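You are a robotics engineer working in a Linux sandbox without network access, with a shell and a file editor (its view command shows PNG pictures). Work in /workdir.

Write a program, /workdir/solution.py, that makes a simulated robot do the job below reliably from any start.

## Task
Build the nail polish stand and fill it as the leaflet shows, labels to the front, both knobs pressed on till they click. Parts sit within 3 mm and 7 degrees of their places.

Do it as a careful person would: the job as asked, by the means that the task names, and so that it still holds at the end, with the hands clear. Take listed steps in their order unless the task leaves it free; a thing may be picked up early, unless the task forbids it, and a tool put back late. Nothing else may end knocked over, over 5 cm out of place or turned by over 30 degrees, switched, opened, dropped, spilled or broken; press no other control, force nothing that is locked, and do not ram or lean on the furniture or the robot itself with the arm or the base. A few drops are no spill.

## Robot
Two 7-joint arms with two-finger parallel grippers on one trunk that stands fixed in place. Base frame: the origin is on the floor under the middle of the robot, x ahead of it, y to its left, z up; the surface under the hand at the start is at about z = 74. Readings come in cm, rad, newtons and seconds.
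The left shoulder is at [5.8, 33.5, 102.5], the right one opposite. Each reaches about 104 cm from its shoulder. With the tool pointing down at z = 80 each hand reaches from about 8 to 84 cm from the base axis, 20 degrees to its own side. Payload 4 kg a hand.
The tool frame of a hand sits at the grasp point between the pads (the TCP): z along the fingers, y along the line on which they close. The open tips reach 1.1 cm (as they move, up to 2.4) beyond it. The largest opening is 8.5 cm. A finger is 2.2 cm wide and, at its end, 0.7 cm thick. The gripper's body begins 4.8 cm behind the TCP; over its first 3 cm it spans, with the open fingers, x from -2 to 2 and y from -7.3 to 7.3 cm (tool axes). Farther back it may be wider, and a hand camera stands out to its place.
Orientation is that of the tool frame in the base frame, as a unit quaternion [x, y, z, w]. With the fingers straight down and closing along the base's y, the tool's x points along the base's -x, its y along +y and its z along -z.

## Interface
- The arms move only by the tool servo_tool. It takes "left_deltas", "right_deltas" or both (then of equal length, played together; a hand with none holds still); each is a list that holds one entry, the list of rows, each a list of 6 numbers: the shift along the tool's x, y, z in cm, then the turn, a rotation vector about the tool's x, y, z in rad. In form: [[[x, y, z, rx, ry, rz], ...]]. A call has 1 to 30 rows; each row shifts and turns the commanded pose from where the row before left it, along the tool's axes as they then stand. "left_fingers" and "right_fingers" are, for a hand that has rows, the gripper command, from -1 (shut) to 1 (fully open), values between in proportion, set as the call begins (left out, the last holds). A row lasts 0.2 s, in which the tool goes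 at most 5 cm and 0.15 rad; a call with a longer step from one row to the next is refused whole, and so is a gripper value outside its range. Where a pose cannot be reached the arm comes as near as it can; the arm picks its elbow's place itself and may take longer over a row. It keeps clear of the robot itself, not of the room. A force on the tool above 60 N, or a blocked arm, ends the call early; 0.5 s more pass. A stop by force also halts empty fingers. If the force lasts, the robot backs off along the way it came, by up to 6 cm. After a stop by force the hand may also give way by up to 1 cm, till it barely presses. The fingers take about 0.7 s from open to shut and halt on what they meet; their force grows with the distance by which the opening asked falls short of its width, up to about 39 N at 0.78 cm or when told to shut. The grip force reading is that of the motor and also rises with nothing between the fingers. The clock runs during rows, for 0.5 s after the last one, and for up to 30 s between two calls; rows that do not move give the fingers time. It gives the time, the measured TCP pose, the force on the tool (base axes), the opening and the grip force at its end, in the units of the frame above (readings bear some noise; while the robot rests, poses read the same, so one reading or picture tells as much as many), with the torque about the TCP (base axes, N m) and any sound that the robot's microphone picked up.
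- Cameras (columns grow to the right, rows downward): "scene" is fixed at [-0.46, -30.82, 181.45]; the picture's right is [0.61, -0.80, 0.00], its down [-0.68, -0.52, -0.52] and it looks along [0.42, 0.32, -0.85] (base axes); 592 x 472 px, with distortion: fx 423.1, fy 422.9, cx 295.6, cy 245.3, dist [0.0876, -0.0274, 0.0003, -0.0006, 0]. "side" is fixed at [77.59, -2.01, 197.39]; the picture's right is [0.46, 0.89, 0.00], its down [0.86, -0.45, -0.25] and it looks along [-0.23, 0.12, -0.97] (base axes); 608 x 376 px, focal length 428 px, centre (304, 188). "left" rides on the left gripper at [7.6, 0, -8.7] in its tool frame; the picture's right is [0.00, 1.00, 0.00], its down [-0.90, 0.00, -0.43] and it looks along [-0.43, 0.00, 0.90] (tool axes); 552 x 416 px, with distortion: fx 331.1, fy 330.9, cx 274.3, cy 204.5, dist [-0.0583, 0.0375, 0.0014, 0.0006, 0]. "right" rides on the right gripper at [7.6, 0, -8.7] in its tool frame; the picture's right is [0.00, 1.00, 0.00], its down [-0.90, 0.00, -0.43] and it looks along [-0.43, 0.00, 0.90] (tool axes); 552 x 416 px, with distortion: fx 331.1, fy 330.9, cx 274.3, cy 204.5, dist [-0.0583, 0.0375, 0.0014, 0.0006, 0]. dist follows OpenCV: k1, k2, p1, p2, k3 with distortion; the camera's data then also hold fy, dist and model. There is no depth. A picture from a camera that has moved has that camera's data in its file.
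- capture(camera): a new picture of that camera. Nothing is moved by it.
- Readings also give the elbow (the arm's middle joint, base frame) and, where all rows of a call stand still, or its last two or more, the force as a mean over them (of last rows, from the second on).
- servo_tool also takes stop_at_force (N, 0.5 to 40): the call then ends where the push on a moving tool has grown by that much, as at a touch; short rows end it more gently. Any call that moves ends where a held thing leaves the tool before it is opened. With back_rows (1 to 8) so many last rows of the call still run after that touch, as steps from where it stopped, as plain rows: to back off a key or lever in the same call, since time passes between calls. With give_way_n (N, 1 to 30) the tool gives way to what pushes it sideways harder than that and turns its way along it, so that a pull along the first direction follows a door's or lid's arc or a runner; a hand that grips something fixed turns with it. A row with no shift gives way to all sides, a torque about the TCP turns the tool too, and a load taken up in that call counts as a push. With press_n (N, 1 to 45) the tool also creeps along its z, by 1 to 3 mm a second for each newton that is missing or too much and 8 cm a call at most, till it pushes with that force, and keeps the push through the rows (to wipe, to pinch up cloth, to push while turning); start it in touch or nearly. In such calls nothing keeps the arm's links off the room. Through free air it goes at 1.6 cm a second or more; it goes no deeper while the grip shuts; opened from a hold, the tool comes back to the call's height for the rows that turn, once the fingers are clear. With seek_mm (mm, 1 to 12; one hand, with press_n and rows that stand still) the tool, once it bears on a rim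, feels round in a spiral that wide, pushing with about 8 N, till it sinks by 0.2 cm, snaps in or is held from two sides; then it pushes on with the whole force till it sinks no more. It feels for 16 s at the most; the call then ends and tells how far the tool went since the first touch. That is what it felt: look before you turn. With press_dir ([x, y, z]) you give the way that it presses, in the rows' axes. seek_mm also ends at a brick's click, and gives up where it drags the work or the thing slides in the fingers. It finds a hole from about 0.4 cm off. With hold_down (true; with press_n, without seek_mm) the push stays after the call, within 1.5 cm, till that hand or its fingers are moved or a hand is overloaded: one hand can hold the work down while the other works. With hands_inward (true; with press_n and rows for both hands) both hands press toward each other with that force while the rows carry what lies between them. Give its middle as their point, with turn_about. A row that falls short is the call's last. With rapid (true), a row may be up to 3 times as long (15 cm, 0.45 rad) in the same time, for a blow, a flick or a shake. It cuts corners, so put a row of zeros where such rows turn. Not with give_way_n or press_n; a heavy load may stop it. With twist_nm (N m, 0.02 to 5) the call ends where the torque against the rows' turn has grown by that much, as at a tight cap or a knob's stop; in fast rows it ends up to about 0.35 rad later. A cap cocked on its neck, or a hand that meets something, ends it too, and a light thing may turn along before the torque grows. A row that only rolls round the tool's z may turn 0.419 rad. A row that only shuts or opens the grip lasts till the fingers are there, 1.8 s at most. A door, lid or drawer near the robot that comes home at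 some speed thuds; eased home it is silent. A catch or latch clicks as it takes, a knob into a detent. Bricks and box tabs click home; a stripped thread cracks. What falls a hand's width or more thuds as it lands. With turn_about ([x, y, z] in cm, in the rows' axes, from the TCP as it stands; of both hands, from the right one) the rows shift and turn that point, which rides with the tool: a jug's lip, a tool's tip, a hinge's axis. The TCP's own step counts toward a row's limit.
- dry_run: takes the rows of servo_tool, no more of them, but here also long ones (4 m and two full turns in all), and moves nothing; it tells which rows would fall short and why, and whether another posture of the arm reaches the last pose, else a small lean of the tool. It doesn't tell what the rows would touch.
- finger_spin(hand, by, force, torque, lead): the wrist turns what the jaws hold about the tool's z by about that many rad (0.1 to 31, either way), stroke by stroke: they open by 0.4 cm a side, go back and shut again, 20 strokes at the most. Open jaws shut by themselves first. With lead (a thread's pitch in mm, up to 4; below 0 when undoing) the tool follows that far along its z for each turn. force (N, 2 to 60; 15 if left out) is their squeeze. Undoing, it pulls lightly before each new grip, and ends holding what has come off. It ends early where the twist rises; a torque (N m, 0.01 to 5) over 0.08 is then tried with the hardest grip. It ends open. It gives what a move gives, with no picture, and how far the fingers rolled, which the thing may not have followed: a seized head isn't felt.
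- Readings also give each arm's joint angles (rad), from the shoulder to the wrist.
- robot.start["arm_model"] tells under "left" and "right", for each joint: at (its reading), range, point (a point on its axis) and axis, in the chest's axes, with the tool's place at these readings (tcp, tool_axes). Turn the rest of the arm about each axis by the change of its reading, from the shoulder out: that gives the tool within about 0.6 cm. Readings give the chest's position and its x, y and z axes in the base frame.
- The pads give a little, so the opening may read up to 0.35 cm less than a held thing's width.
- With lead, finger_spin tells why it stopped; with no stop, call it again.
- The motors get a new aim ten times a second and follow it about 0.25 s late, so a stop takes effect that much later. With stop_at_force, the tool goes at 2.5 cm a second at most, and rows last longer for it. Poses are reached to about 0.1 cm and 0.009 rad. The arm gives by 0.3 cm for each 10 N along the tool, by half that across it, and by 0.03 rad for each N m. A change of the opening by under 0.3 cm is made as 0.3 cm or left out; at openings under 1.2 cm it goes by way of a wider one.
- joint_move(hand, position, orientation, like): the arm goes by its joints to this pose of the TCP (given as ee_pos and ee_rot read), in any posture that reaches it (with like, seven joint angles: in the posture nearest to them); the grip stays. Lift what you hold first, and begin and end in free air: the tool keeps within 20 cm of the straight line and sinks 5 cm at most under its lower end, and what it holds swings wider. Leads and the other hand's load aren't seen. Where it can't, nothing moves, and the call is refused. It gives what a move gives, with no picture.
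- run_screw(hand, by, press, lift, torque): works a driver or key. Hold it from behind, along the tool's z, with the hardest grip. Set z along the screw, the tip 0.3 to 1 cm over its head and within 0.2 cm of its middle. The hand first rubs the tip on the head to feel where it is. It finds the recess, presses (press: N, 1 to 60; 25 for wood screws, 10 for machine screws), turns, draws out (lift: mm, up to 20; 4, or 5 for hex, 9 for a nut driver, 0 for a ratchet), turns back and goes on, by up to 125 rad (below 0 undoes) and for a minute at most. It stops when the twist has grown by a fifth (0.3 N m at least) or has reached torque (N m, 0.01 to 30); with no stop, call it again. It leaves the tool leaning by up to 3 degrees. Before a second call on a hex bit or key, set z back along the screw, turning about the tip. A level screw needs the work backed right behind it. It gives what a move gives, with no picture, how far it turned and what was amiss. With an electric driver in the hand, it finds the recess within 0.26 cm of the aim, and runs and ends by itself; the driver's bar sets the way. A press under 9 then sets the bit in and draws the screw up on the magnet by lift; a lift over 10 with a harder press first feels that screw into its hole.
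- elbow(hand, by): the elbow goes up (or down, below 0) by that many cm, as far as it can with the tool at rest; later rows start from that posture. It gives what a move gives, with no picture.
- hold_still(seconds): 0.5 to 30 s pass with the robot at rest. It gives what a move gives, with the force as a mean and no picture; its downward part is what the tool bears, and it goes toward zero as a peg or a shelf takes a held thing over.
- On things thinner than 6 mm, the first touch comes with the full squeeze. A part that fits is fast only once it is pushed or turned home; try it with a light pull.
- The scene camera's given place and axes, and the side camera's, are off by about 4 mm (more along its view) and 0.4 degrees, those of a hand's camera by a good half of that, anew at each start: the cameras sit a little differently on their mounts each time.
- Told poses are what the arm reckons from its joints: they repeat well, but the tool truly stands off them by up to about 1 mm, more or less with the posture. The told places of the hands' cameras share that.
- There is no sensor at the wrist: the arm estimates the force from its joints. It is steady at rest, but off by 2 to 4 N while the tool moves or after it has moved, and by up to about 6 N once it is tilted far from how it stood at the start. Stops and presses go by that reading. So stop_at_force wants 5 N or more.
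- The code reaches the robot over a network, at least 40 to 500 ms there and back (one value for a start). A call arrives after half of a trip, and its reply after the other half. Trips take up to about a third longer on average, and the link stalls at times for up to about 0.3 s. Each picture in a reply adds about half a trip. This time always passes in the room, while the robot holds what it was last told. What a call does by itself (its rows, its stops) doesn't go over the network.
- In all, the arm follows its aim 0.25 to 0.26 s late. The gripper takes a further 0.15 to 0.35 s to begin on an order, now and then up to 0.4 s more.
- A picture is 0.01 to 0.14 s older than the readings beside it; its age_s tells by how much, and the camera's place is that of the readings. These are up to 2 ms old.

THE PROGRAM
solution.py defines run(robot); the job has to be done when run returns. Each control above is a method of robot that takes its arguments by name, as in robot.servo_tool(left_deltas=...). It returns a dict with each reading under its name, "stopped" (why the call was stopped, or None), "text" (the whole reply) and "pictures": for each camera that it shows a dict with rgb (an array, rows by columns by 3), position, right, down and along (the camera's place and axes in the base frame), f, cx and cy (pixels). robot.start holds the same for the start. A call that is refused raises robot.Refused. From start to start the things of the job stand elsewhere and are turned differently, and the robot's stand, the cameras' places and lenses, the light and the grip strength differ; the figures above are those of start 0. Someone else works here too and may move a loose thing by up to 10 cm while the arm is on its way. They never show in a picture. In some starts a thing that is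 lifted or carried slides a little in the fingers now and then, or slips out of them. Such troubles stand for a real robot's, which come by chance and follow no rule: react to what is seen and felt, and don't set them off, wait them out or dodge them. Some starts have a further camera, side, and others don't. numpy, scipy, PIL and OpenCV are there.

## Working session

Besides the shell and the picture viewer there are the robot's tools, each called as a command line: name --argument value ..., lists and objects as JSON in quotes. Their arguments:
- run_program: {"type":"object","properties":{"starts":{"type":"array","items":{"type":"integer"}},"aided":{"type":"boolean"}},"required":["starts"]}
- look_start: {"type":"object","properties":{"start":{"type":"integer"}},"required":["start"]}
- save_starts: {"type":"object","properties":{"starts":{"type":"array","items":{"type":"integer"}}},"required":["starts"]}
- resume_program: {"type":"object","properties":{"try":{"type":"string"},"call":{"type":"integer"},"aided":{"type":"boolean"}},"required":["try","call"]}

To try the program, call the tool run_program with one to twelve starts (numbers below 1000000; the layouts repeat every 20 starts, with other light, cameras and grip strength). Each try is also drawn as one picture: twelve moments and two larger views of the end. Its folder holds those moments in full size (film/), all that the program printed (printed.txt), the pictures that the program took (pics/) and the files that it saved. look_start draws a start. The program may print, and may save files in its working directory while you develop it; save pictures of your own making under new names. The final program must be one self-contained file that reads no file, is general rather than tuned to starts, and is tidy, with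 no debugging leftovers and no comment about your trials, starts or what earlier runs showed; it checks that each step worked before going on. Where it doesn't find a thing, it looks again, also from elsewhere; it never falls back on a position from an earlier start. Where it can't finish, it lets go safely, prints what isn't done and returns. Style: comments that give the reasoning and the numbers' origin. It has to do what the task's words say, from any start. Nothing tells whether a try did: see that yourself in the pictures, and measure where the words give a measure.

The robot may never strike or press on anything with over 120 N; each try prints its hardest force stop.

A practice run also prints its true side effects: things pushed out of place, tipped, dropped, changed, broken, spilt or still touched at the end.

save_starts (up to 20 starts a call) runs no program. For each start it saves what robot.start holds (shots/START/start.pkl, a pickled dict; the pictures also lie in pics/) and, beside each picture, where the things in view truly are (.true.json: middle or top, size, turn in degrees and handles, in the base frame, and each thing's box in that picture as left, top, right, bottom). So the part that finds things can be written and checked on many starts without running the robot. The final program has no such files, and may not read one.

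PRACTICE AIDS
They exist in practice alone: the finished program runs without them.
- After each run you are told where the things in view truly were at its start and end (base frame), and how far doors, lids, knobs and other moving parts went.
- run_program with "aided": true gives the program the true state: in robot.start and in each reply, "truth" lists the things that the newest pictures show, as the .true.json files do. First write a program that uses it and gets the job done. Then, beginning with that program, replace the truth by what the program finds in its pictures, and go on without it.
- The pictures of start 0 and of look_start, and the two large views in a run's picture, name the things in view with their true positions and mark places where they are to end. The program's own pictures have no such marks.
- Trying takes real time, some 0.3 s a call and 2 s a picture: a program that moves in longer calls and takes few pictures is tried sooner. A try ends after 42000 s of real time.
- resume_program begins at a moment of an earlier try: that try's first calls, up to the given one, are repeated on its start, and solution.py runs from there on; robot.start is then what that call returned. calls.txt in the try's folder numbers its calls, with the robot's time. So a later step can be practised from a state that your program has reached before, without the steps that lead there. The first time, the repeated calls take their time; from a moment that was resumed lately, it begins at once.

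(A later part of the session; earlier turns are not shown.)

View /workdir/tmp/sc0.png

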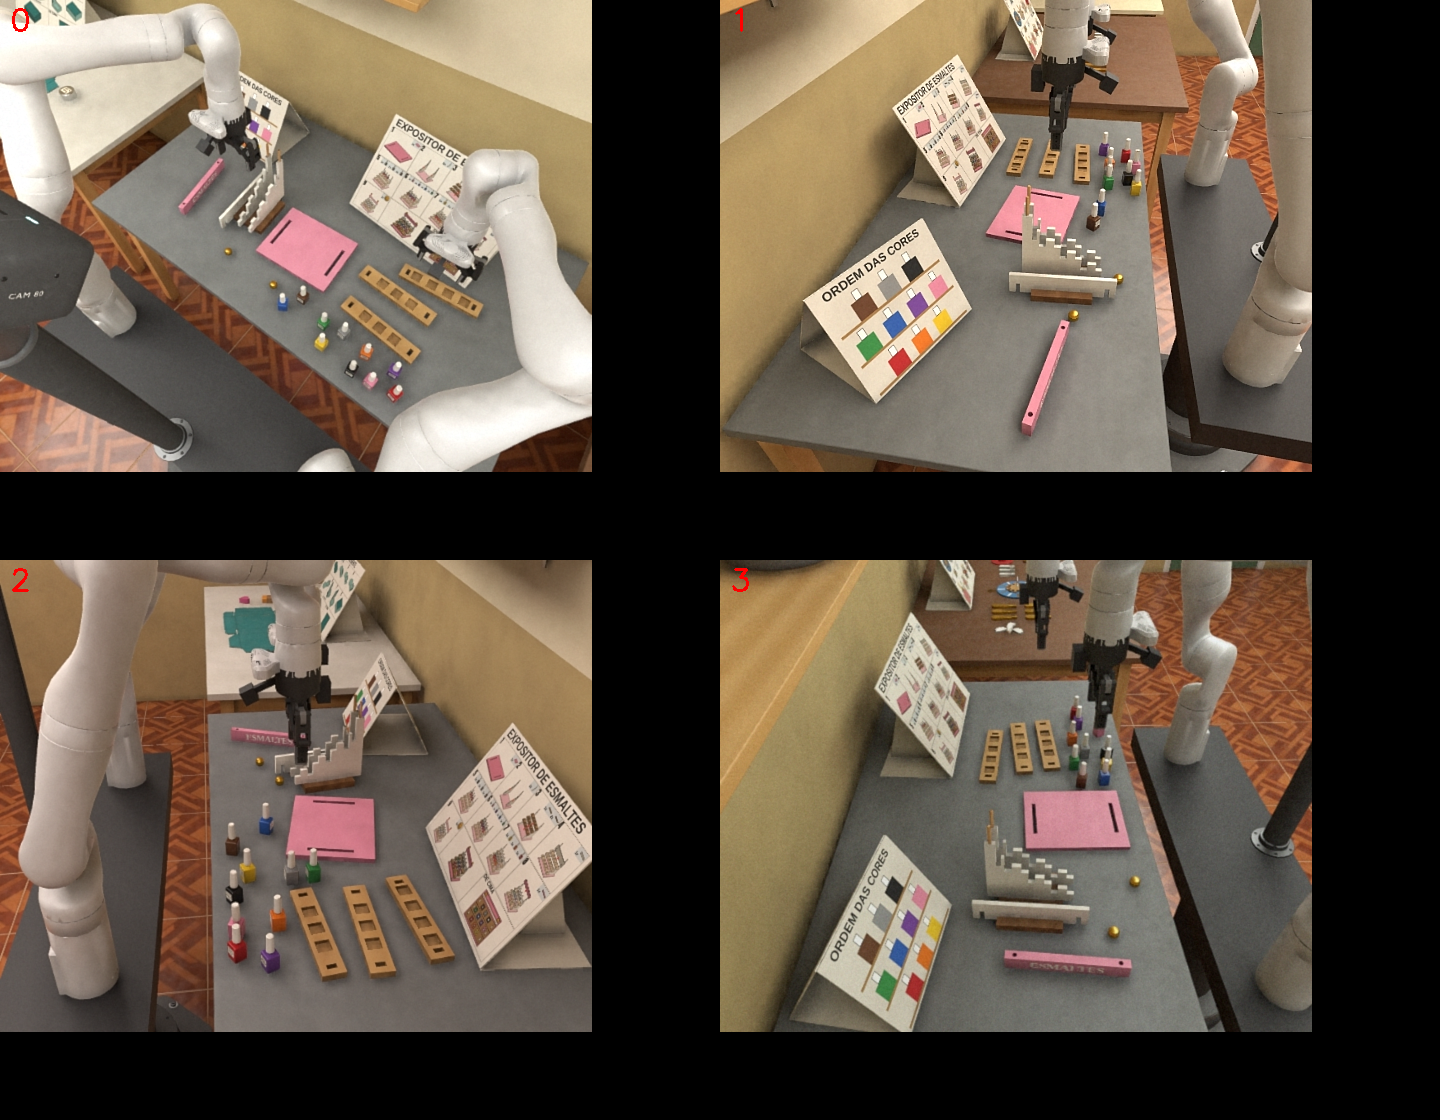

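View /workdir/tmp/sc1.png

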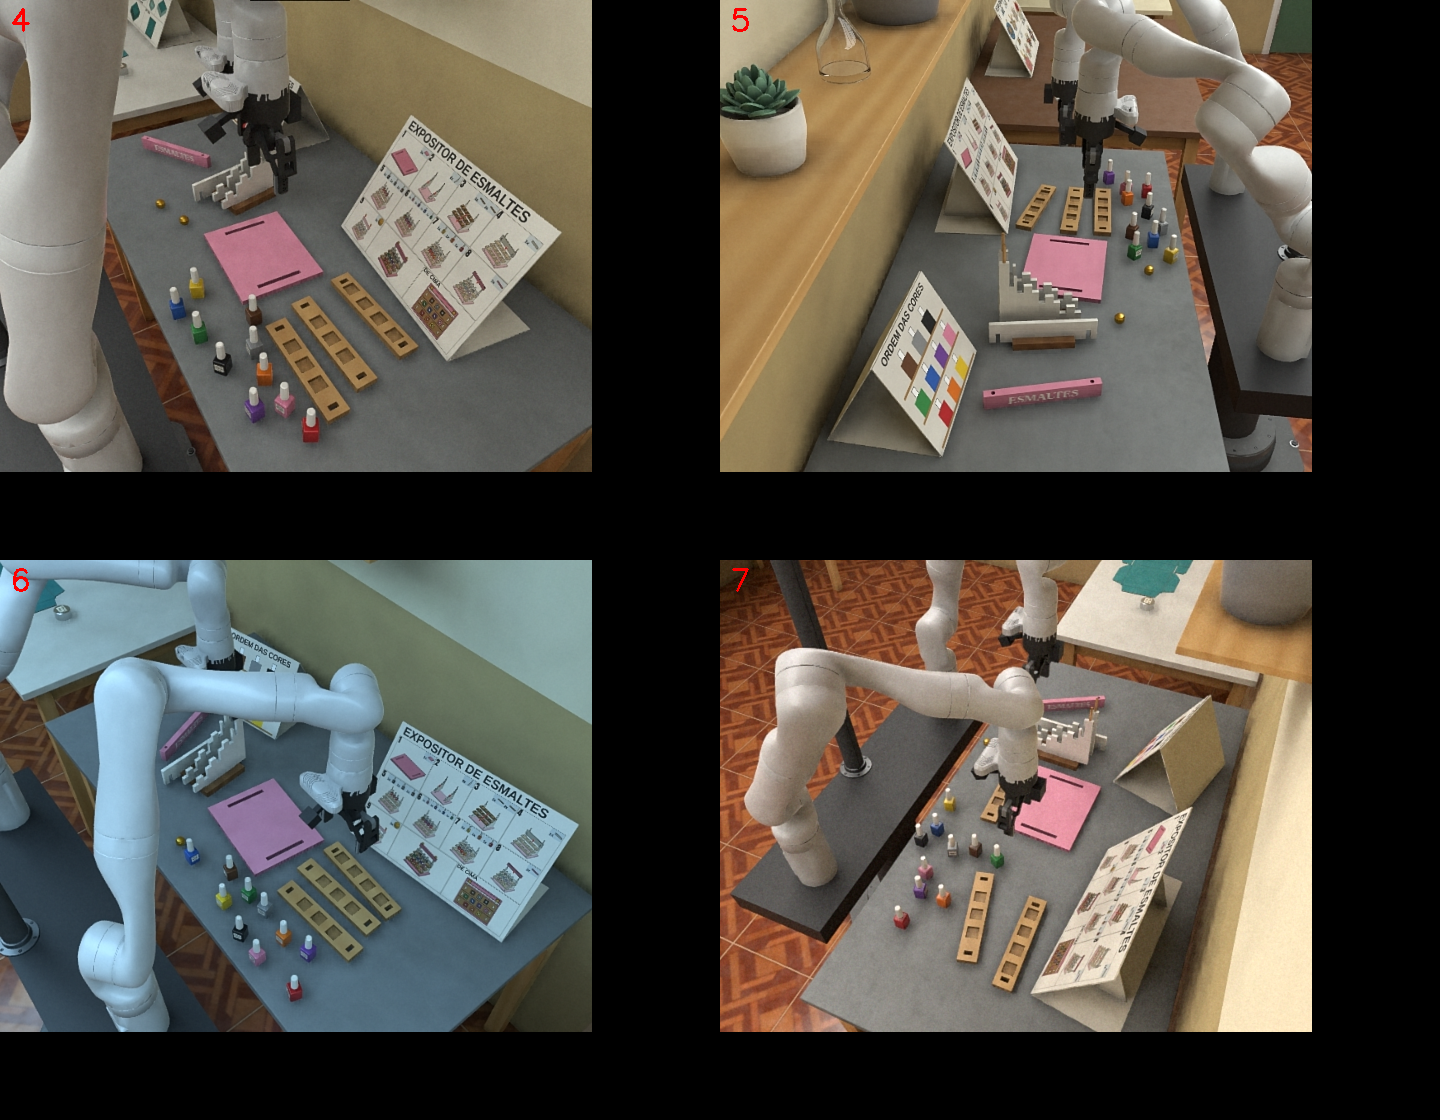

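```bash
cd /workdir; cat > tmp/truth.py <<'E'
import json,glob
def truth(s):
    out={}
    for f in glob.glob(f'/workdir/shots/{s}/pics/*.true.json'):
        for t in json.load(open(f))['things']:
            out[(t['name'],tuple(t.get('centre',t.get('top'))))]=t
    return list(out.values())
if __name__=='__main__':
    for s in range(20):
        T=truth(s)
        print('==',s)
        for t in sorted(T,key=lambda t:t['name']):
            if t['name']!='sealed polish': print('  ',t['name'],t['centre'],t['size'],t['yaw'],t['tilt'] or '',end=';')
        P=[t for t in T if t['name']=='sealed polish']
        print('\n   polish',len(P),set(tuple(p['size']) for p in P),[(p['centre'][0],p['centre'][1],int(p['yaw'])) for p in P])
E
python3 tmp/truth.py
```

```text
== 0
   back rail [55.0, 31.5, 77.0] [22.6, 0.9, 5.0] 4.0 ;   four-well tier [64.8, -31.1, 74.7] [22.6, 4.4, 1.4] 93.0 ;   header sign [51.6, 46.1, 75.7] [22.6, 1.6, 3.4] -170.0 ;   stand base [53.7, 6.0, 74.6] [23.6, 19.0, 1.2] -87.0 ;   stepped side [55.8, 23.0, 85.4] [0.9, 17.4, 21.4] -86.0 ;   stepped side [55.5, 27.0, 85.4] [0.9, 17.4, 21.4] -86.0 ;   three-well tier [45.1, -23.8, 74.7] [22.6, 4.4, 1.4] -95.0 ;   three-well tier [56.4, -22.5, 74.7] [22.6, 4.4, 1.4] 86.0 ;
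   polish 8 {(2.6, 2.6, 7.6)} [(33.0, -35.2, -105), (37.2, -24.6, -78), (32.4, -14.3, 90), (37.1, -11.6, -92), (34.8, 0.2, 121), (37.5, -32.5, -85), (31.9, -29.1, -95), (39.8, -2.8, -89)]
== 1
   back rail [41.5, 21.1, 77.0] [22.6, 0.9, 5.0] 4.0 ;   four-well tier [60.4, -37.2, 74.7] [22.6, 4.4, 1.4] -91.0 ;   header sign [42.0, 42.3, 75.7] [22.6, 1.6, 3.4] 79.0 ;   stand base [51.1, -6.2, 74.6] [23.6, 19.0, 1.2] -99.0 ;   stepped side [42.3, 12.7, 85.4] [0.9, 17.4, 21.4] -86.0 ;   stepped side [42.0, 16.6, 85.4] [0.9, 17.4, 21.4] -86.0 ;   three-well tier [40.5, -35.7, 74.7] [22.6, 4.4, 1.4] -87.0 ;   three-well tier [50.4, -37.8, 74.7] [22.6, 4.4, 1.4] -92.0 ;
   polish 8 {(2.6, 2.6, 7.6)} [(27.5, -40.3, -2), (32.4, -33.8, -168), (24.8, -22.0, -91), (32.6, -23.8, -76), (34.3, -10.7, -97), (34.2, -43.6, -102), (24.9, -33.6, -81), (35.8, -4.0, -124)]
== 2
   back rail [54.8, 32.6, 77.0] [22.6, 0.9, 5.0] 9.0 ;   four-well tier [65.1, -25.9, 74.7] [22.6, 4.4, 1.4] -84.0 ;   header sign [43.8, 48.6, 75.7] [22.6, 1.6, 3.4] 160.0 ;   stand base [54.2, 5.1, 74.6] [23.6, 19.0, 1.2] -102.0 ;   stepped side [56.3, 24.3, 85.4] [0.9, 17.4, 21.4] -81.0 ;   stepped side [55.7, 28.2, 85.4] [0.9, 17.4, 21.4] -81.0 ;   three-well tier [45.5, -27.5, 74.7] [22.6, 4.4, 1.4] -82.0 ;   three-well tier [55.0, -27.9, 74.7] [22.6, 4.4, 1.4] -89.0 ;
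   polish 8 {(2.6, 2.6, 7.6)} [(30.8, -31.5, -59), (38.7, -25.0, -85), (34.0, -10.4, -71), (47.2, -12.0, -82), (39.1, 5.8, 64), (36.4, -34.5, -66), (31.0, -26.1, -111), (31.3, -1.0, -109)]
== 3
   back rail [50.2, 19.6, 77.0] [22.6, 0.9, 5.0] -5.0 ;   four-well tier [58.5, -33.3, 74.7] [22.6, 4.4, 1.4] -95.0 ;   header sign [43.9, 29.7, 75.7] [22.6, 1.6, 3.4] -6.0 ;   stand base [38.4, -8.0, 74.6] [23.6, 19.0, 1.2] 180.0 ;   stepped side [49.6, 11.1, 85.4] [0.9, 17.4, 21.4] -95.0 ;   stepped side [50.0, 15.1, 85.4] [0.9, 17.4, 21.4] -95.0 ;   three-well tier [42.9, -38.0, 74.7] [22.6, 4.4, 1.4] -86.0 ;   three-well tier [50.4, -36.7, 74.7] [22.6, 4.4, 1.4] -86.0 ;
   polish 8 {(2.6, 2.6, 7.6)} [(33.3, -52.1, -108), (35.7, -39.0, -85), (27.8, -26.6, -103), (36.3, -28.1, -89), (29.2, -21.8, -86), (33.1, -46.8, -96), (27.4, -43.2, -64), (35.1, -20.9, -105)]
== 4
   back rail [53.6, 26.0, 77.0] [22.6, 0.9, 5.0] 10.0 ;   four-well tier [59.0, -28.6, 74.7] [22.6, 4.4, 1.4] -89.0 ;   header sign [46.0, 46.9, 75.7] [22.6, 1.6, 3.4] -58.0 ;   stand base [47.9, -1.9, 74.6] [23.6, 19.0, 1.2] -93.0 ;   stepped side [55.2, 17.6, 85.4] [0.9, 17.4, 21.4] -80.0 ;   stepped side [54.5, 21.6, 85.4] [0.9, 17.4, 21.4] -80.0 ;   three-well tier [40.9, -32.6, 74.7] [22.6, 4.4, 1.4] -90.0 ;   three-well tier [48.3, -30.2, 74.7] [22.6, 4.4, 1.4] -89.0 ;
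   polish 8 {(2.6, 2.6, 7.6)} [(35.2, -43.9, -119), (33.6, -31.1, -119), (31.0, -5.7, -113), (27.1, -16.6, -100), (25.7, -8.8, -102), (29.1, -36.1, -86), (33.9, -37.8, -67), (37.9, -18.2, 91)]
== 5
   back rail [55.1, 36.9, 77.0] [22.6, 0.9, 5.0] 9.0 ;   four-well tier [60.0, -15.6, 74.7] [22.6, 4.4, 1.4] -104.0 ;   header sign [54.1, 52.7, 75.7] [22.6, 1.6, 3.4] -165.0 ;   stand base [51.3, 10.9, 74.6] [23.6, 19.0, 1.2] -95.0 ;   stepped side [56.6, 28.5, 85.4] [0.9, 17.4, 21.4] -81.0 ;   stepped side [56.0, 32.5, 85.4] [0.9, 17.4, 21.4] -81.0 ;   three-well tier [41.8, -15.2, 74.7] [22.6, 4.4, 1.4] -91.0 ;   three-well tier [50.0, -15.1, 74.7] [22.6, 4.4, 1.4] -94.0 ;
   polish 8 {(2.6, 2.6, 7.6)} [(29.4, -25.5, -90), (35.0, -21.0, -70), (25.6, 5.2, -128), (34.3, 4.6, -137), (29.4, -0.9, -87), (39.9, -32.3, -65), (35.1, -26.1, -37), (34.5, -4.1, -116)]
== 6
   back rail [51.9, 20.5, 77.0] [22.6, 0.9, 5.0] 8.0 ;   four-well tier [60.6, -34.1, 74.7] [22.6, 4.4, 1.4] -93.0 ;   header sign [55.4, 31.8, 75.7] [22.6, 1.6, 3.4] -155.0 ;   stand base [52.9, -7.7, 74.6] [23.6, 19.0, 1.2] -96.0 ;   stepped side [53.3, 12.1, 85.4] [0.9, 17.4, 21.4] -82.0 ;   stepped side [52.7, 16.1, 85.4] [0.9, 17.4, 21.4] -82.0 ;   three-well tier [46.5, -36.3, 74.7] [22.6, 4.4, 1.4] -87.0 ;   three-well tier [53.6, -34.2, 74.7] [22.6, 4.4, 1.4] -87.0 ;
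   polish 8 {(2.6, 2.6, 7.6)} [(32.1, -46.1, -109), (37.7, -35.3, -82), (32.8, -20.1, -86), (38.0, -22.2, -78), (33.7, -5.5, 0), (39.6, -41.2, -79), (30.8, -35.4, -87), (38.2, -14.8, -101)]
== 7
   back rail [46.5, 35.0, 77.0] [22.6, 0.9, 5.0] -1.0 ;   four-well tier [59.1, -30.7, 74.7] [22.6, 4.4, 1.4] 92.0 ;   header sign [41.2, 48.7, 75.7] [22.6, 1.6, 3.4] -151.0 ;   stand base [51.6, 8.7, 74.6] [23.6, 19.0, 1.2] -92.0 ;   stepped side [46.6, 26.5, 85.4] [0.9, 17.4, 21.4] -91.0 ;   stepped side [46.6, 30.5, 85.4] [0.9, 17.4, 21.4] -91.0 ;   three-well tier [37.2, 8.4, 74.7] [22.6, 4.4, 1.4] -88.0 ;   three-well tier [47.2, -28.9, 74.7] [22.6, 4.4, 1.4] -75.0 ;
   polish 8 {(2.6, 2.6, 7.6)} [(32.5, -37.2, -87), (38.6, -28.7, -89), (26.2, -2.5, -77), (45.4, -13.6, -116), (27.1, -11.1, 173), (32.5, -28.8, 104), (30.9, -23.7, -103), (39.1, -13.0, -94)]
== 8
   back rail [53.0, 31.9, 77.0] [22.6, 0.9, 5.0] 13.0 ;   four-well tier [63.3, -24.4, 74.7] [22.6, 4.4, 1.4] -86.0 ;   header sign [43.3, 46.5, 75.7] [22.6, 1.6, 3.4] -8.0 ;   stand base [54.1, 5.9, 74.6] [23.6, 19.0, 1.2] -91.0 ;   stepped side [55.1, 23.7, 85.4] [0.9, 17.4, 21.4] -77.0 ;   stepped side [54.2, 27.6, 85.4] [0.9, 17.4, 21.4] -77.0 ;   three-well tier [47.1, -24.1, 74.7] [22.6, 4.4, 1.4] -97.0 ;   three-well tier [55.9, -21.6, 74.7] [22.6, 4.4, 1.4] -91.0 ;
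   polish 8 {(2.6, 2.6, 7.6)} [(33.0, -35.6, 64), (40.3, -27.3, -90), (30.1, -2.5, -99), (32.0, -11.6, -71), (36.9, -13.1, -99), (35.5, -30.5, 113), (31.3, -24.2, -77), (35.3, -0.7, -115)]
== 9
   back rail [58.8, 35.8, 77.0] [22.6, 0.9, 5.0] 2.0 ;   four-well tier [62.8, -18.8, 74.7] [22.6, 4.4, 1.4] -98.0 ;   header sign [57.0, 45.8, 75.7] [22.6, 1.6, 3.4] -164.0 ;   stand base [56.1, 10.0, 74.6] [23.6, 19.0, 1.2] -96.0 ;   stepped side [59.3, 27.4, 85.4] [0.9, 17.4, 21.4] -88.0 ;   stepped side [59.2, 31.4, 85.4] [0.9, 17.4, 21.4] -88.0 ;   three-well tier [45.7, -21.2, 74.7] [22.6, 4.4, 1.4] -92.0 ;   three-well tier [53.7, -19.0, 74.7] [22.6, 4.4, 1.4] -84.0 ;
   polish 8 {(2.6, 2.6, 7.6)} [(32.8, -27.1, -110), (38.9, -19.2, -97), (30.4, -9.1, -100), (36.0, -8.0, -173), (31.7, 7.5, -85), (39.8, -24.7, -101), (31.6, -21.6, 8), (40.4, 3.0, -92)]
== 10
   back rail [49.0, 35.0, 77.0] [22.6, 0.9, 5.0] -2.0 ;   four-well tier [57.2, -29.5, 74.7] [22.6, 4.4, 1.4] -92.0 ;   header sign [36.3, 41.5, 75.7] [22.6, 1.6, 3.4] 178.0 ;   stand base [46.8, 7.2, 74.6] [23.6, 19.0, 1.2] -179.0 ;   stepped side [48.9, 26.5, 85.4] [0.9, 17.4, 21.4] -92.0 ;   stepped side [49.0, 30.5, 85.4] [0.9, 17.4, 21.4] -92.0 ;   three-well tier [40.8, -27.4, 74.7] [22.6, 4.4, 1.4] -93.0 ;   three-well tier [49.6, -21.7, 74.7] [22.6, 4.4, 1.4] -94.0 ;
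   polish 8 {(2.6, 2.6, 7.6)} [(31.8, -35.3, -91), (34.4, -25.2, -89), (28.8, -14.0, -72), (40.7, -9.5, -94), (26.0, -3.6, -87), (29.9, -30.7, -102), (28.0, -23.5, -97), (46.6, -6.4, -99)]
== 11
   back rail [61.6, 29.7, 77.0] [22.6, 0.9, 5.0] 1.0 ;   four-well tier [64.1, -30.9, 74.7] [22.6, 4.4, 1.4] 94.0 ;   header sign [56.3, 48.5, 75.7] [22.6, 1.6, 3.4] -52.0 ;   stand base [57.8, 4.8, 74.6] [23.6, 19.0, 1.2] -92.0 ;   stepped side [61.9, 21.2, 85.4] [0.9, 17.4, 21.4] -89.0 ;   stepped side [61.8, 25.2, 85.4] [0.9, 17.4, 21.4] -89.0 ;   three-well tier [48.1, -27.1, 74.7] [22.6, 4.4, 1.4] 93.0 ;   three-well tier [55.6, -28.3, 74.7] [22.6, 4.4, 1.4] -93.0 ;
   polish 8 {(2.6, 2.6, 7.6)} [(38.2, -36.5, -101), (40.8, -24.4, -96), (45.4, -11.8, -89), (40.2, -12.4, -93), (32.7, -2.1, 143), (33.8, -29.0, -83), (33.1, -13.7, 168), (40.6, -4.8, -80)]
== 12
   back rail [46.3, 16.3, 77.0] [22.6, 0.9, 5.0] 2.0 ;   four-well tier [65.7, -6.6, 74.7] [22.6, 4.4, 1.4] 153.0 ;   header sign [43.3, 27.0, 75.7] [22.6, 1.6, 3.4] -6.0 ;   stand base [38.0, -6.5, 74.6] [23.6, 19.0, 1.2] 178.0 ;   stepped side [46.8, 7.8, 85.4] [0.9, 17.4, 21.4] -88.0 ;   stepped side [46.7, 11.8, 85.4] [0.9, 17.4, 21.4] -88.0 ;   three-well tier [43.5, -33.4, 74.7] [22.6, 4.4, 1.4] -89.0 ;   three-well tier [49.9, -42.2, 74.7] [22.6, 4.4, 1.4] -89.0 ;
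   polish 8 {(2.6, 2.6, 7.6)} [(28.9, -48.2, -62), (36.5, -41.4, -89), (28.3, -29.8, -129), (35.6, -28.1, -103), (26.1, -20.0, -96), (36.9, -46.7, -102), (27.1, -41.6, -73), (32.0, -22.9, -131)]
== 13
   back rail [48.4, 22.8, 77.0] [22.6, 0.9, 5.0] 2.0 ;   four-well tier [58.8, -33.0, 74.7] [22.6, 4.4, 1.4] -97.0 ;   header sign [45.8, 38.0, 75.7] [22.6, 1.6, 3.4] 167.0 ;   stand base [52.1, -4.8, 74.6] [23.6, 19.0, 1.2] -102.0 ;   stepped side [49.0, 14.3, 85.4] [0.9, 17.4, 21.4] -88.0 ;   stepped side [48.8, 18.3, 85.4] [0.9, 17.4, 21.4] -88.0 ;   three-well tier [41.4, -34.3, 74.7] [22.6, 4.4, 1.4] -90.0 ;   three-well tier [49.7, -46.2, 74.7] [22.6, 4.4, 1.4] 92.0 ;
   polish 8 {(2.6, 2.6, 7.6)} [(26.4, -44.6, -54), (33.9, -34.9, -106), (28.0, -22.3, -74), (35.9, -24.5, -104), (26.8, -6.2, -108), (32.0, -40.6, -90), (27.1, -35.2, -68), (35.3, -16.2, -63)]
== 14
   back rail [55.8, 34.0, 77.0] [22.6, 0.9, 5.0] 1.0 ;   four-well tier [74.8, -17.3, 74.7] [22.6, 4.4, 1.4] -88.0 ;   header sign [52.7, 43.3, 75.7] [22.6, 1.6, 3.4] 176.0 ;   stand base [60.1, 6.8, 74.6] [23.6, 19.0, 1.2] -92.0 ;   stepped side [56.1, 25.5, 85.4] [0.9, 17.4, 21.4] -89.0 ;   stepped side [56.0, 29.5, 85.4] [0.9, 17.4, 21.4] -89.0 ;   three-well tier [50.6, -24.8, 74.7] [22.6, 4.4, 1.4] -88.0 ;   three-well tier [58.0, -24.9, 74.7] [22.6, 4.4, 1.4] -94.0 ;
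   polish 8 {(2.6, 2.6, 7.6)} [(38.9, -33.0, -101), (43.1, -26.5, -80), (43.1, -1.6, -89), (40.4, -14.2, -53), (41.9, 6.1, -117), (43.7, -33.8, -69), (35.6, -27.1, -101), (42.0, -8.2, -56)]
== 15
   back rail [50.4, 30.3, 77.0] [22.6, 0.9, 5.0] 4.0 ;   four-well tier [58.7, -23.8, 74.7] [22.6, 4.4, 1.4] -83.0 ;   header sign [51.6, 41.6, 75.7] [22.6, 1.6, 3.4] 15.0 ;   stand base [48.9, 2.4, 74.6] [23.6, 19.0, 1.2] -97.0 ;   stepped side [51.2, 21.9, 85.4] [0.9, 17.4, 21.4] -86.0 ;   stepped side [50.9, 25.9, 85.4] [0.9, 17.4, 21.4] -86.0 ;   three-well tier [40.5, -23.8, 74.7] [22.6, 4.4, 1.4] -98.0 ;   three-well tier [49.6, -23.8, 74.7] [22.6, 4.4, 1.4] -86.0 ;
   polish 8 {(2.6, 2.6, 7.6)} [(30.1, -37.2, -119), (33.1, -23.8, -98), (25.7, -14.3, -114), (33.8, -13.0, -84), (25.5, -7.7, -85), (32.8, -32.3, -80), (27.2, -27.6, -96), (28.3, 3.5, -89)]
== 16
   back rail [51.3, 36.3, 77.0] [22.6, 0.9, 5.0] 1.0 ;   four-well tier [62.2, -18.5, 74.7] [22.6, 4.4, 1.4] -90.0 ;   header sign [47.6, 52.9, 75.7] [22.6, 1.6, 3.4] 10.0 ;   stand base [56.3, 5.8, 74.6] [23.6, 19.0, 1.2] 174.0 ;   stepped side [51.6, 27.8, 85.4] [0.9, 17.4, 21.4] -89.0 ;   stepped side [51.5, 31.8, 85.4] [0.9, 17.4, 21.4] -89.0 ;   three-well tier [46.5, -18.0, 74.7] [22.6, 4.4, 1.4] -93.0 ;   three-well tier [55.3, -19.0, 74.7] [22.6, 4.4, 1.4] -93.0 ;
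   polish 8 {(2.6, 2.6, 7.6)} [(36.8, -30.1, 27), (37.3, -18.2, 1), (31.4, -7.0, 76), (37.2, 4.8, -101), (30.3, 4.7, -91), (40.0, -24.3, -119), (37.9, -7.9, -64), (34.9, -1.9, -72)]
== 17
   back rail [52.2, 34.4, 77.0] [22.6, 0.9, 5.0] -6.0 ;   four-well tier [58.1, -21.8, 74.7] [22.6, 4.4, 1.4] -81.0 ;   header sign [48.3, 40.4, 75.7] [22.6, 1.6, 3.4] -2.0 ;   stand base [52.0, 5.7, 74.6] [23.6, 19.0, 1.2] -4.0 ;   stepped side [51.5, 25.9, 85.4] [0.9, 17.4, 21.4] -96.0 ;   stepped side [51.9, 29.9, 85.4] [0.9, 17.4, 21.4] -96.0 ;   three-well tier [42.3, -28.0, 74.7] [22.6, 4.4, 1.4] -84.0 ;   three-well tier [49.6, -23.5, 74.7] [22.6, 4.4, 1.4] -90.0 ;
   polish 8 {(2.6, 2.6, 7.6)} [(27.1, -35.1, -79), (34.2, -23.8, -76), (28.0, -2.3, -155), (35.3, -11.5, 12), (34.6, 1.4, -71), (33.1, -29.1, -71), (26.1, -26.0, -70), (25.6, 5.0, -83)]
== 18
   back rail [52.7, 31.7, 77.0] [22.6, 0.9, 5.0] 17.0 ;   four-well tier [61.2, -24.3, 74.7] [22.6, 4.4, 1.4] -89.0 ;   header sign [47.3, 45.7, 75.7] [22.6, 1.6, 3.4] 162.0 ;   stand base [47.9, 5.7, 74.6] [23.6, 19.0, 1.2] -90.0 ;   stepped side [55.4, 23.6, 85.4] [0.9, 17.4, 21.4] -73.0 ;   stepped side [54.2, 27.4, 85.4] [0.9, 17.4, 21.4] -73.0 ;   three-well tier [41.1, -26.7, 74.7] [22.6, 4.4, 1.4] -98.0 ;   three-well tier [50.4, -33.1, 74.7] [22.6, 4.4, 1.4] 84.0 ;
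   polish 8 {(2.6, 2.6, 7.6)} [(26.8, -29.6, -69), (33.2, -24.0, -112), (26.0, -12.8, -150), (42.7, -10.1, -62), (29.4, -1.8, -116), (31.4, -37.3, -38), (32.2, -32.4, -82), (33.9, 0.5, -91)]
== 19
   back rail [65.0, 27.0, 77.0] [22.6, 0.9, 5.0] 33.0 ;   four-well tier [67.8, -26.1, 74.7] [22.6, 4.4, 1.4] 88.0 ;   header sign [52.1, 52.0, 75.7] [22.6, 1.6, 3.4] 150.0 ;   stand base [60.0, 2.5, 74.6] [23.6, 19.0, 1.2] -178.0 ;   stepped side [69.7, 20.0, 85.4] [0.9, 17.4, 21.4] -57.0 ;   stepped side [67.6, 23.3, 85.4] [0.9, 17.4, 21.4] -57.0 ;   three-well tier [52.6, -26.3, 74.7] [22.6, 4.4, 1.4] -95.0 ;   three-well tier [59.6, -23.5, 74.7] [22.6, 4.4, 1.4] -90.0 ;
   polish 8 {(2.6, 2.6, 7.6)} [(39.8, -29.9, -56), (45.3, -23.4, -83), (38.2, -13.6, -86), (50.0, -11.5, 140), (44.0, -14.4, -104), (45.6, -33.3, 162), (36.7, -25.1, -86), (40.9, -1.7, -119)]
```

View /workdir/tmp/sc2.png

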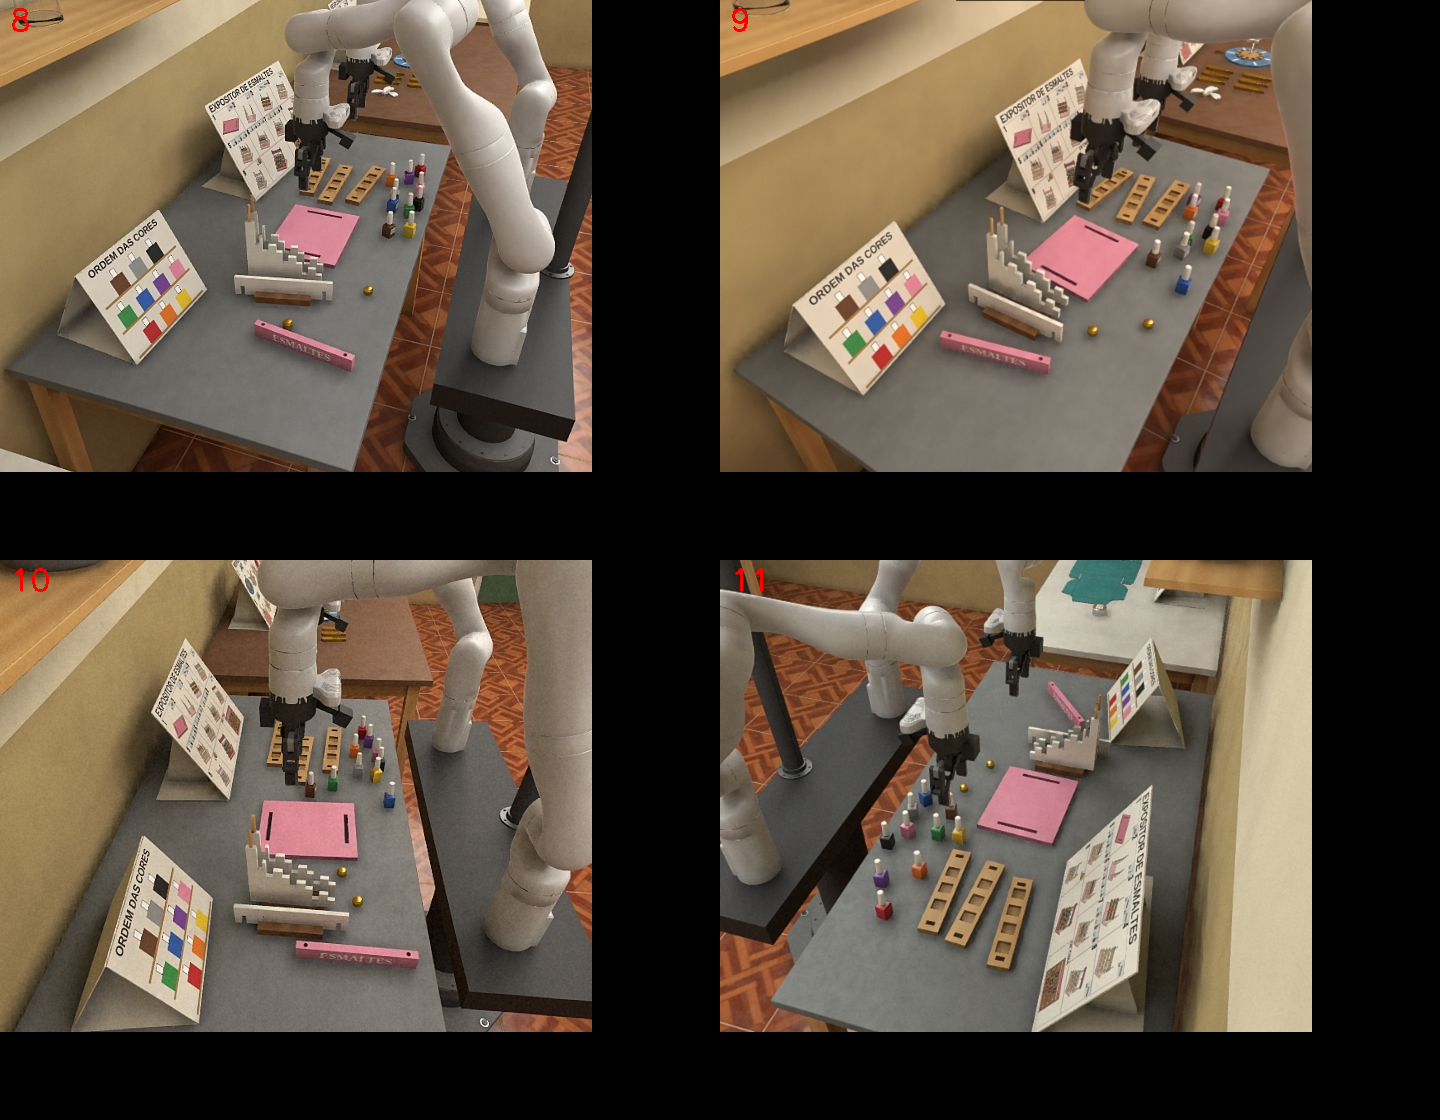

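View /workdir/tmp/sc3.png

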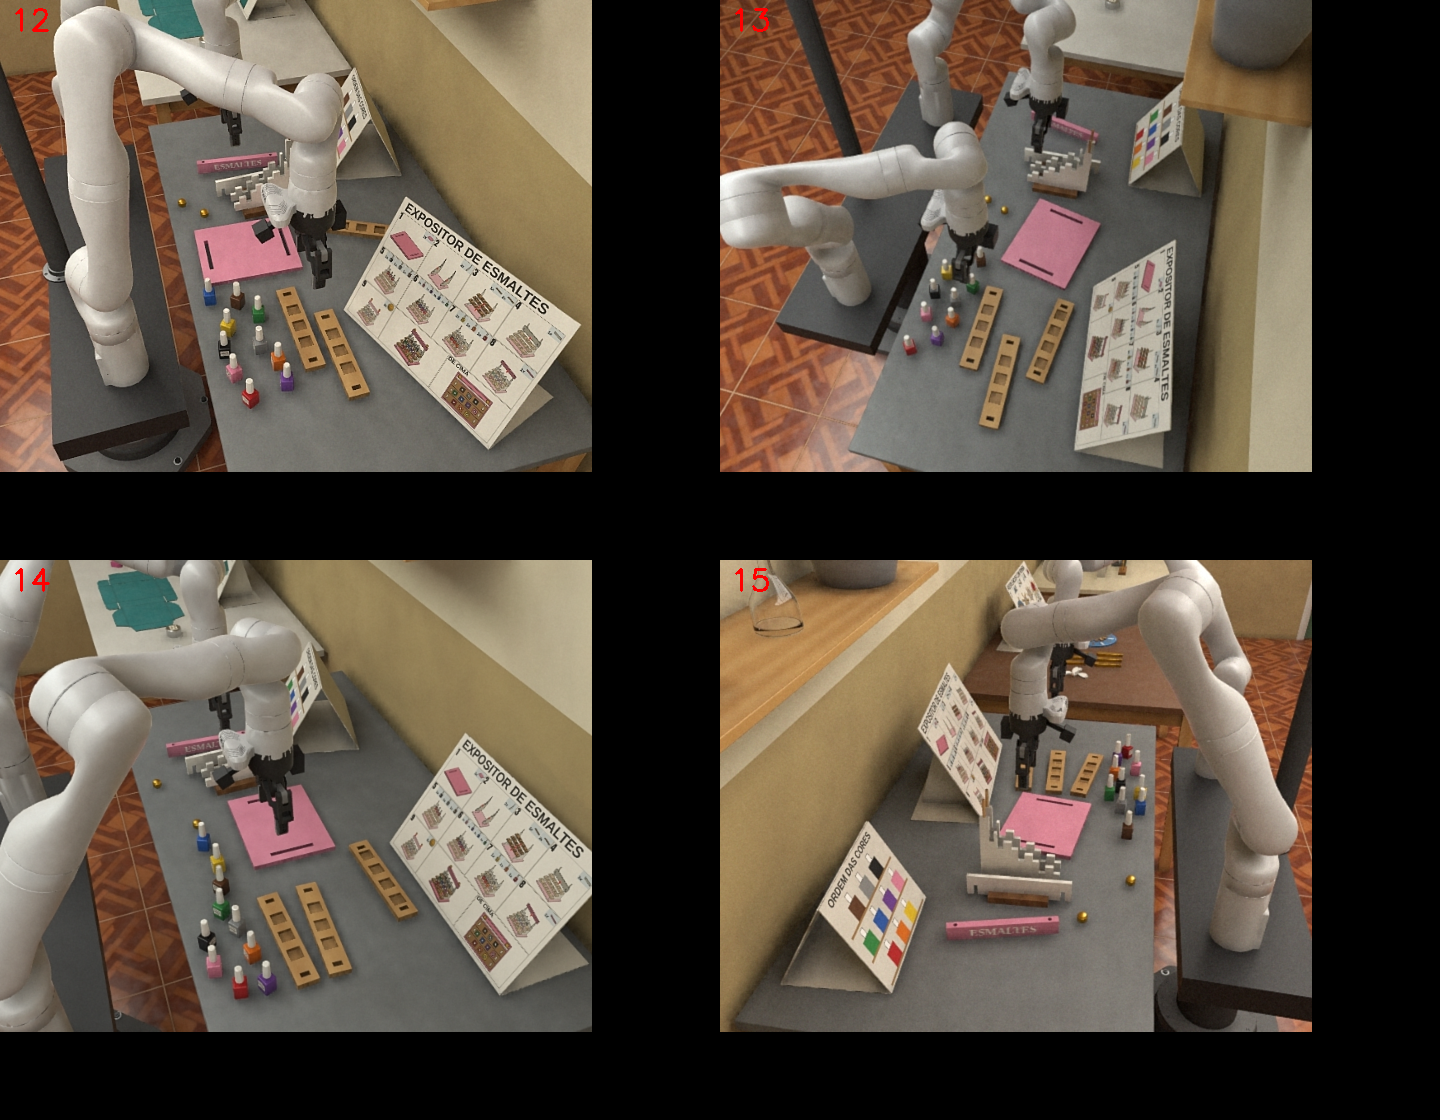

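View /workdir/tmp/sc4.png

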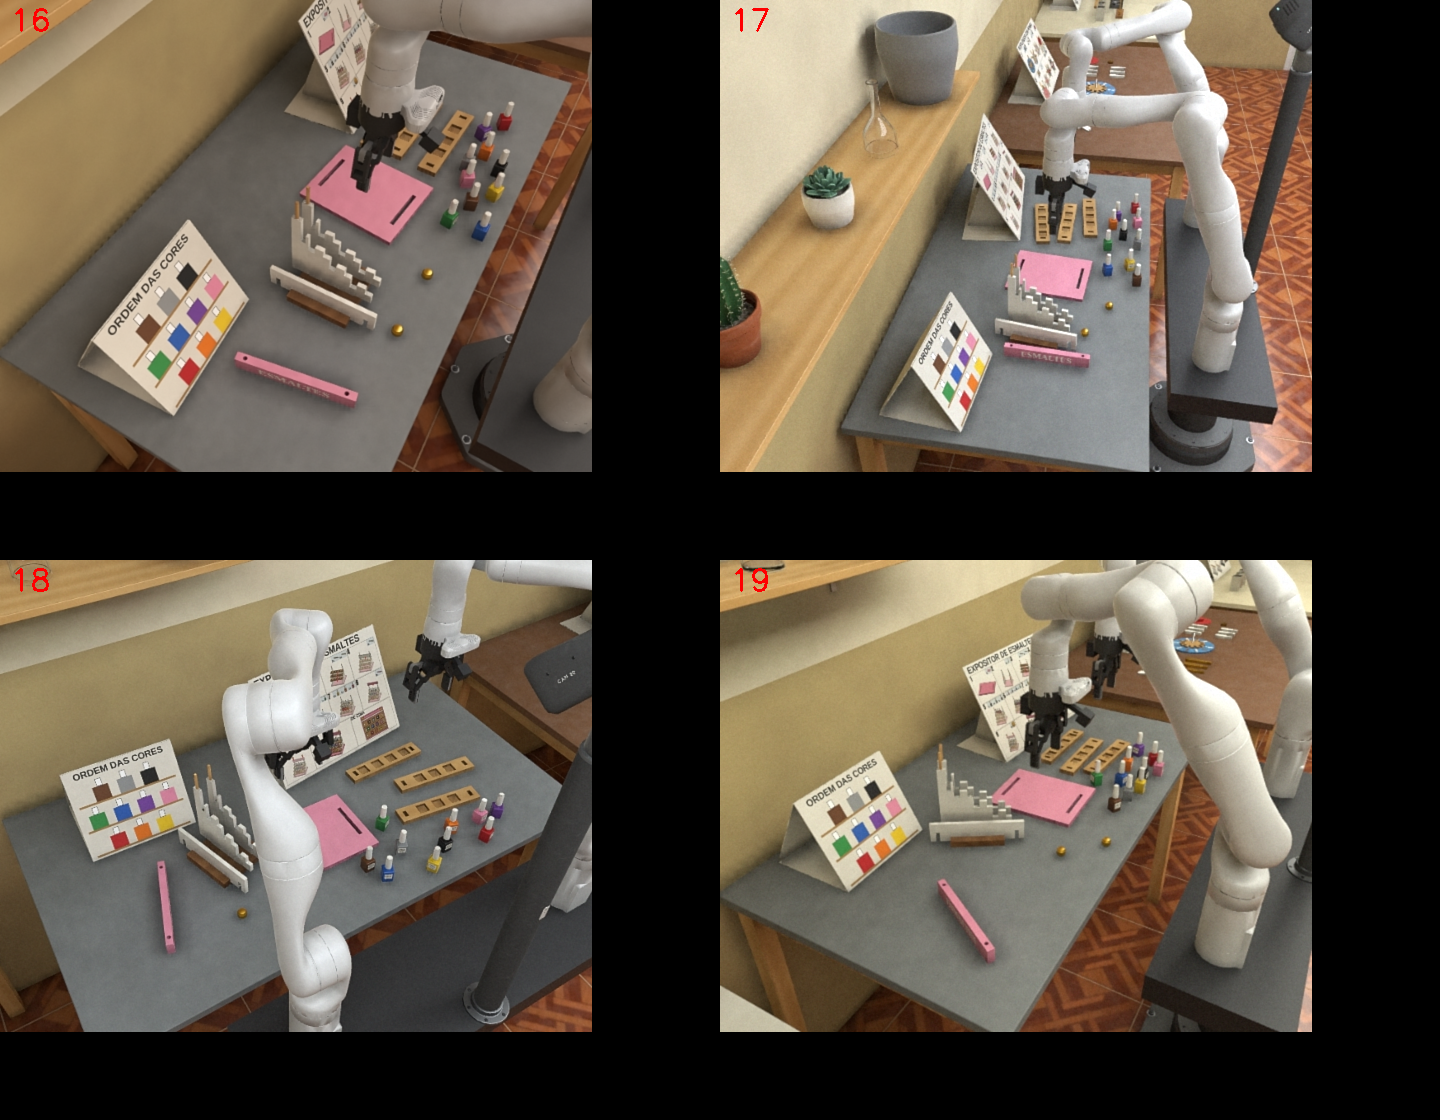

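```bash
cd /workdir; mkdir -p dev; cat > dev/xlib.py <<'E'
import numpy as np, cv2, pickle, time
from scipy.spatial.transform import Rotation as Rot
def rz(a):
    c,s=np.cos(a),np.sin(a); return np.array([[c,-s,0],[s,c,0],[0,0,1.]])
def ry(a):
    c,s=np.cos(a),np.sin(a); return np.array([[c,0,s],[0,1,0],[-s,0,c]])
def rx(a):
    c,s=np.cos(a),np.sin(a); return np.array([[1,0,0],[0,c,-s],[0,s,c]])
DOWN=np.diag([-1.,1,-1])
D=np.radians
def tool(yaw,pitch=0.):
    # pitch>0: fingers lean toward the heading
    return rz(yaw)@ry(-pitch)@DOWN
class Cam:
    def __init__(s,p):
        s.rgb=p['rgb']; s.o=np.array(p['position'],float); s.R=np.array([p['right'],p['down'],p['along']],float)
        s.K=np.array([[p['f'],0,p['cx']],[0,p.get('fy',p['f']),p['cy']],[0,0,1]]); s.d=np.array(p.get('dist',np.zeros(5)),float)
    def proj(s,P):
        Q=(np.asarray(P,float)-s.o)@s.R.T; x=Q[...,0]/Q[...,2]; y=Q[...,1]/Q[...,2]
        k1,k2,p1,p2,k3=s.d; r=x*x+y*y; g=1+k1*r+k2*r*r+k3*r**3
        return np.stack([s.K[0,0]*(x*g+2*p1*x*y+p2*(r+2*x*x))+s.K[0,2], s.K[1,1]*(y*g+p1*(r+2*y*y)+2*p2*x*y)+s.K[1,2]],-1)
    def ray(s,uv):
        uv=np.asarray(uv,float); n=cv2.undistortPoints(uv.reshape(-1,1,2),s.K,s.d).reshape(uv.shape)
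        return np.concatenate([n,np.ones(uv.shape[:-1]+(1,))],-1)@s.R
    def onz(s,uv,z):
        r=s.ray(uv); return s.o+r*((z-s.o[2])/r[...,2:3])
class X:
    def __init__(s,robot):
        s.r=robot; s.last=robot.start; s.n=0
    def pose(s,h):
        return np.array(s.last[h+'_ee_pos']),Rot.from_quat(s.last[h+'_ee_rot']).as_matrix()
    def rows(s,p0,R0,p,R,v=4.,w=0.14):
        rv=Rot.from_matrix(R0.T@R).as_rotvec()
        n=max(1,int(np.ceil(max(np.linalg.norm(p-p0)/v,np.linalg.norm(rv)/w))))
        out=[]
        for i in range(n):
            Ri=R0@Rot.from_rotvec(rv*i/n).as_matrix()
            out.append([*map(float,Ri.T@(p-p0)/n),*map(float,rv/n)])
        return out
    def go(s,h,p,R=None,v=4.,w=0.14,**kw):
        p0,R0=s.pose(h); p=np.array(p,float); R=R0 if R is None else R
        rows=s.rows(p0,R0,p,R,v,w)
        for i in range(0,len(rows),30):
            s.last=s.r.servo_tool(**{h+'_deltas':[rows[i:i+30]]},**kw)
            if s.last['stopped']: print('STOP',s.last['stopped']); break
        p1,R1=s.pose(h)
        print(h,'go',p.round(2),'err',(p1-p).round(2),np.degrees(Rot.from_matrix(R1@R.T).as_rotvec()).round(2),'F',s.last[h+'_force'],'t',s.last['clock'],'pics',list(s.last.get('pictures',{})))
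        return s.last
    def look(s,h,target,dist,yaw,pitch):
        R=tool(yaw,pitch); al=R@np.array([-.4315,0,.9021])
        up=R@np.array([.9021,0,.4315])
        c=np.array(target)-dist*(al+0.2*up)/np.hypot(1,.2)
        return s.go(h,c-R@np.array([7.6,0,-8.7]),R)
    def cap(s,c,name):
        r=s.r.capture(camera=c); p=r['pictures'][c]
        pickle.dump(dict(pic=p,last={k:v for k,v in s.last.items() if k not in('pictures','text')}),open(f'{name}.pkl','wb'))
        return r
E
python3 -c "
import sys; sys.path.insert(0,'dev')
from xlib import *
d=pickle.load(open('shots/4/start.pkl','rb')); c=Cam(d['pictures']['scene'])
a,b=c.onz([[341,227],[447,358]],74); print(a,b,np.linalg.norm(a-b))
print(c.onz([[160,203],[184,219]],75))
u=(b-a)/np.linalg.norm(b-a)
for px,q in (([412,116],a),([560,233],b)):
    r=c.ray(px); t=((q-c.o)@u)/(r@u); print(c.o+t*r)
"
cat > dev/e1.py <<'E'
def run(robot):
    x=X(robot)
    print([ (t['name'],t.get('centre')) for t in robot.start.get('truth',[])])
    x.go('left',[35,35,108],tool(0))
    x.look('right',[76,-27,87],38,0,D(40)); r=x.cap('right','leaf_all'); print(r['text'], list(r.keys()))
    print(x.last['text'])
    for i,(xx,z) in enumerate(((79,94),(75,86.5),(71,79.5))):
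        for j,y in enumerate((-13,-22,-31,-40)):
            x.look('right',[xx,y,z],19 if i<2 else 21,0,D(40 if i<2 else 25)); x.cap('right',f'leaf_{i}{j}')
E
cat dev/xlib.py dev/e1.py > solution.py
```

```text
[70.19838389 -1.10622925 74.        ] [ 65.87995889 -43.14790366  74.        ] 42.26288183560154
[[34.47729095 29.25678913 75.        ]
 [37.42717231 20.03332612 75.        ]]
[ 85.88949664  -2.7179846  100.41493422]
[ 81.7861014  -44.78174637  99.44953795]
```

```bash
cd /workdir; cat > dev/e1.py <<'E'
def run(robot):
    x=X(robot)
    print([ (t['name'],t.get('centre')) for t in robot.start.get('truth',[])])
    x.go('left',[52,13,110],tool(0))
    x.go('left',[35,35,110],tool(0))
    x.look('right',[76,-23,87],38,D(-6),D(35)); r=x.cap('right','leaf_all'); print(r['text'], list(r.keys()))
    print(x.last['text'])
    for i,(xx,z) in enumerate(((79,92),(75,85.5),(71,78.5))):
        for j,y in enumerate((-7.5,-17.5,-28,-38)):
            x.look('right',[xx+0.1*(y+23),y,z],16 if i<2 else 17,D(-6),D(35 if i<2 else 30)); x.cap('right',f'leaf_{i}{j}')
E
cat dev/xlib.py dev/e1.py > solution.py
python3 -c "
import sys; sys.path.insert(0,'dev')
from xlib import *
for pitch,dist,t in((35,16,[75,0,85.5]),(30,17,[71,0,78.5])):
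    R=tool(0,D(pitch)); al=R@np.array([-.4315,0,.9021]); up=R@np.array([.9021,0,.4315]); c=np.array(t)-dist*(al+0.2*up)/np.hypot(1,.2); p=c-R@np.array([7.6,0,-8.7]); print(c,p,(p-t)@np.array([-.866,0,.5]),R[:,2])
"
```

```text
[62.87852225  0.         95.94336163] [74.09419278  0.         93.17591976] 4.622388931017686 [ 0.57357644  0.         -0.81915204]
[59.13702501  0.         90.67633275] [70.06881808  0.         86.94191173] 5.02735940997025 [ 0.5        0.        -0.8660254]
```

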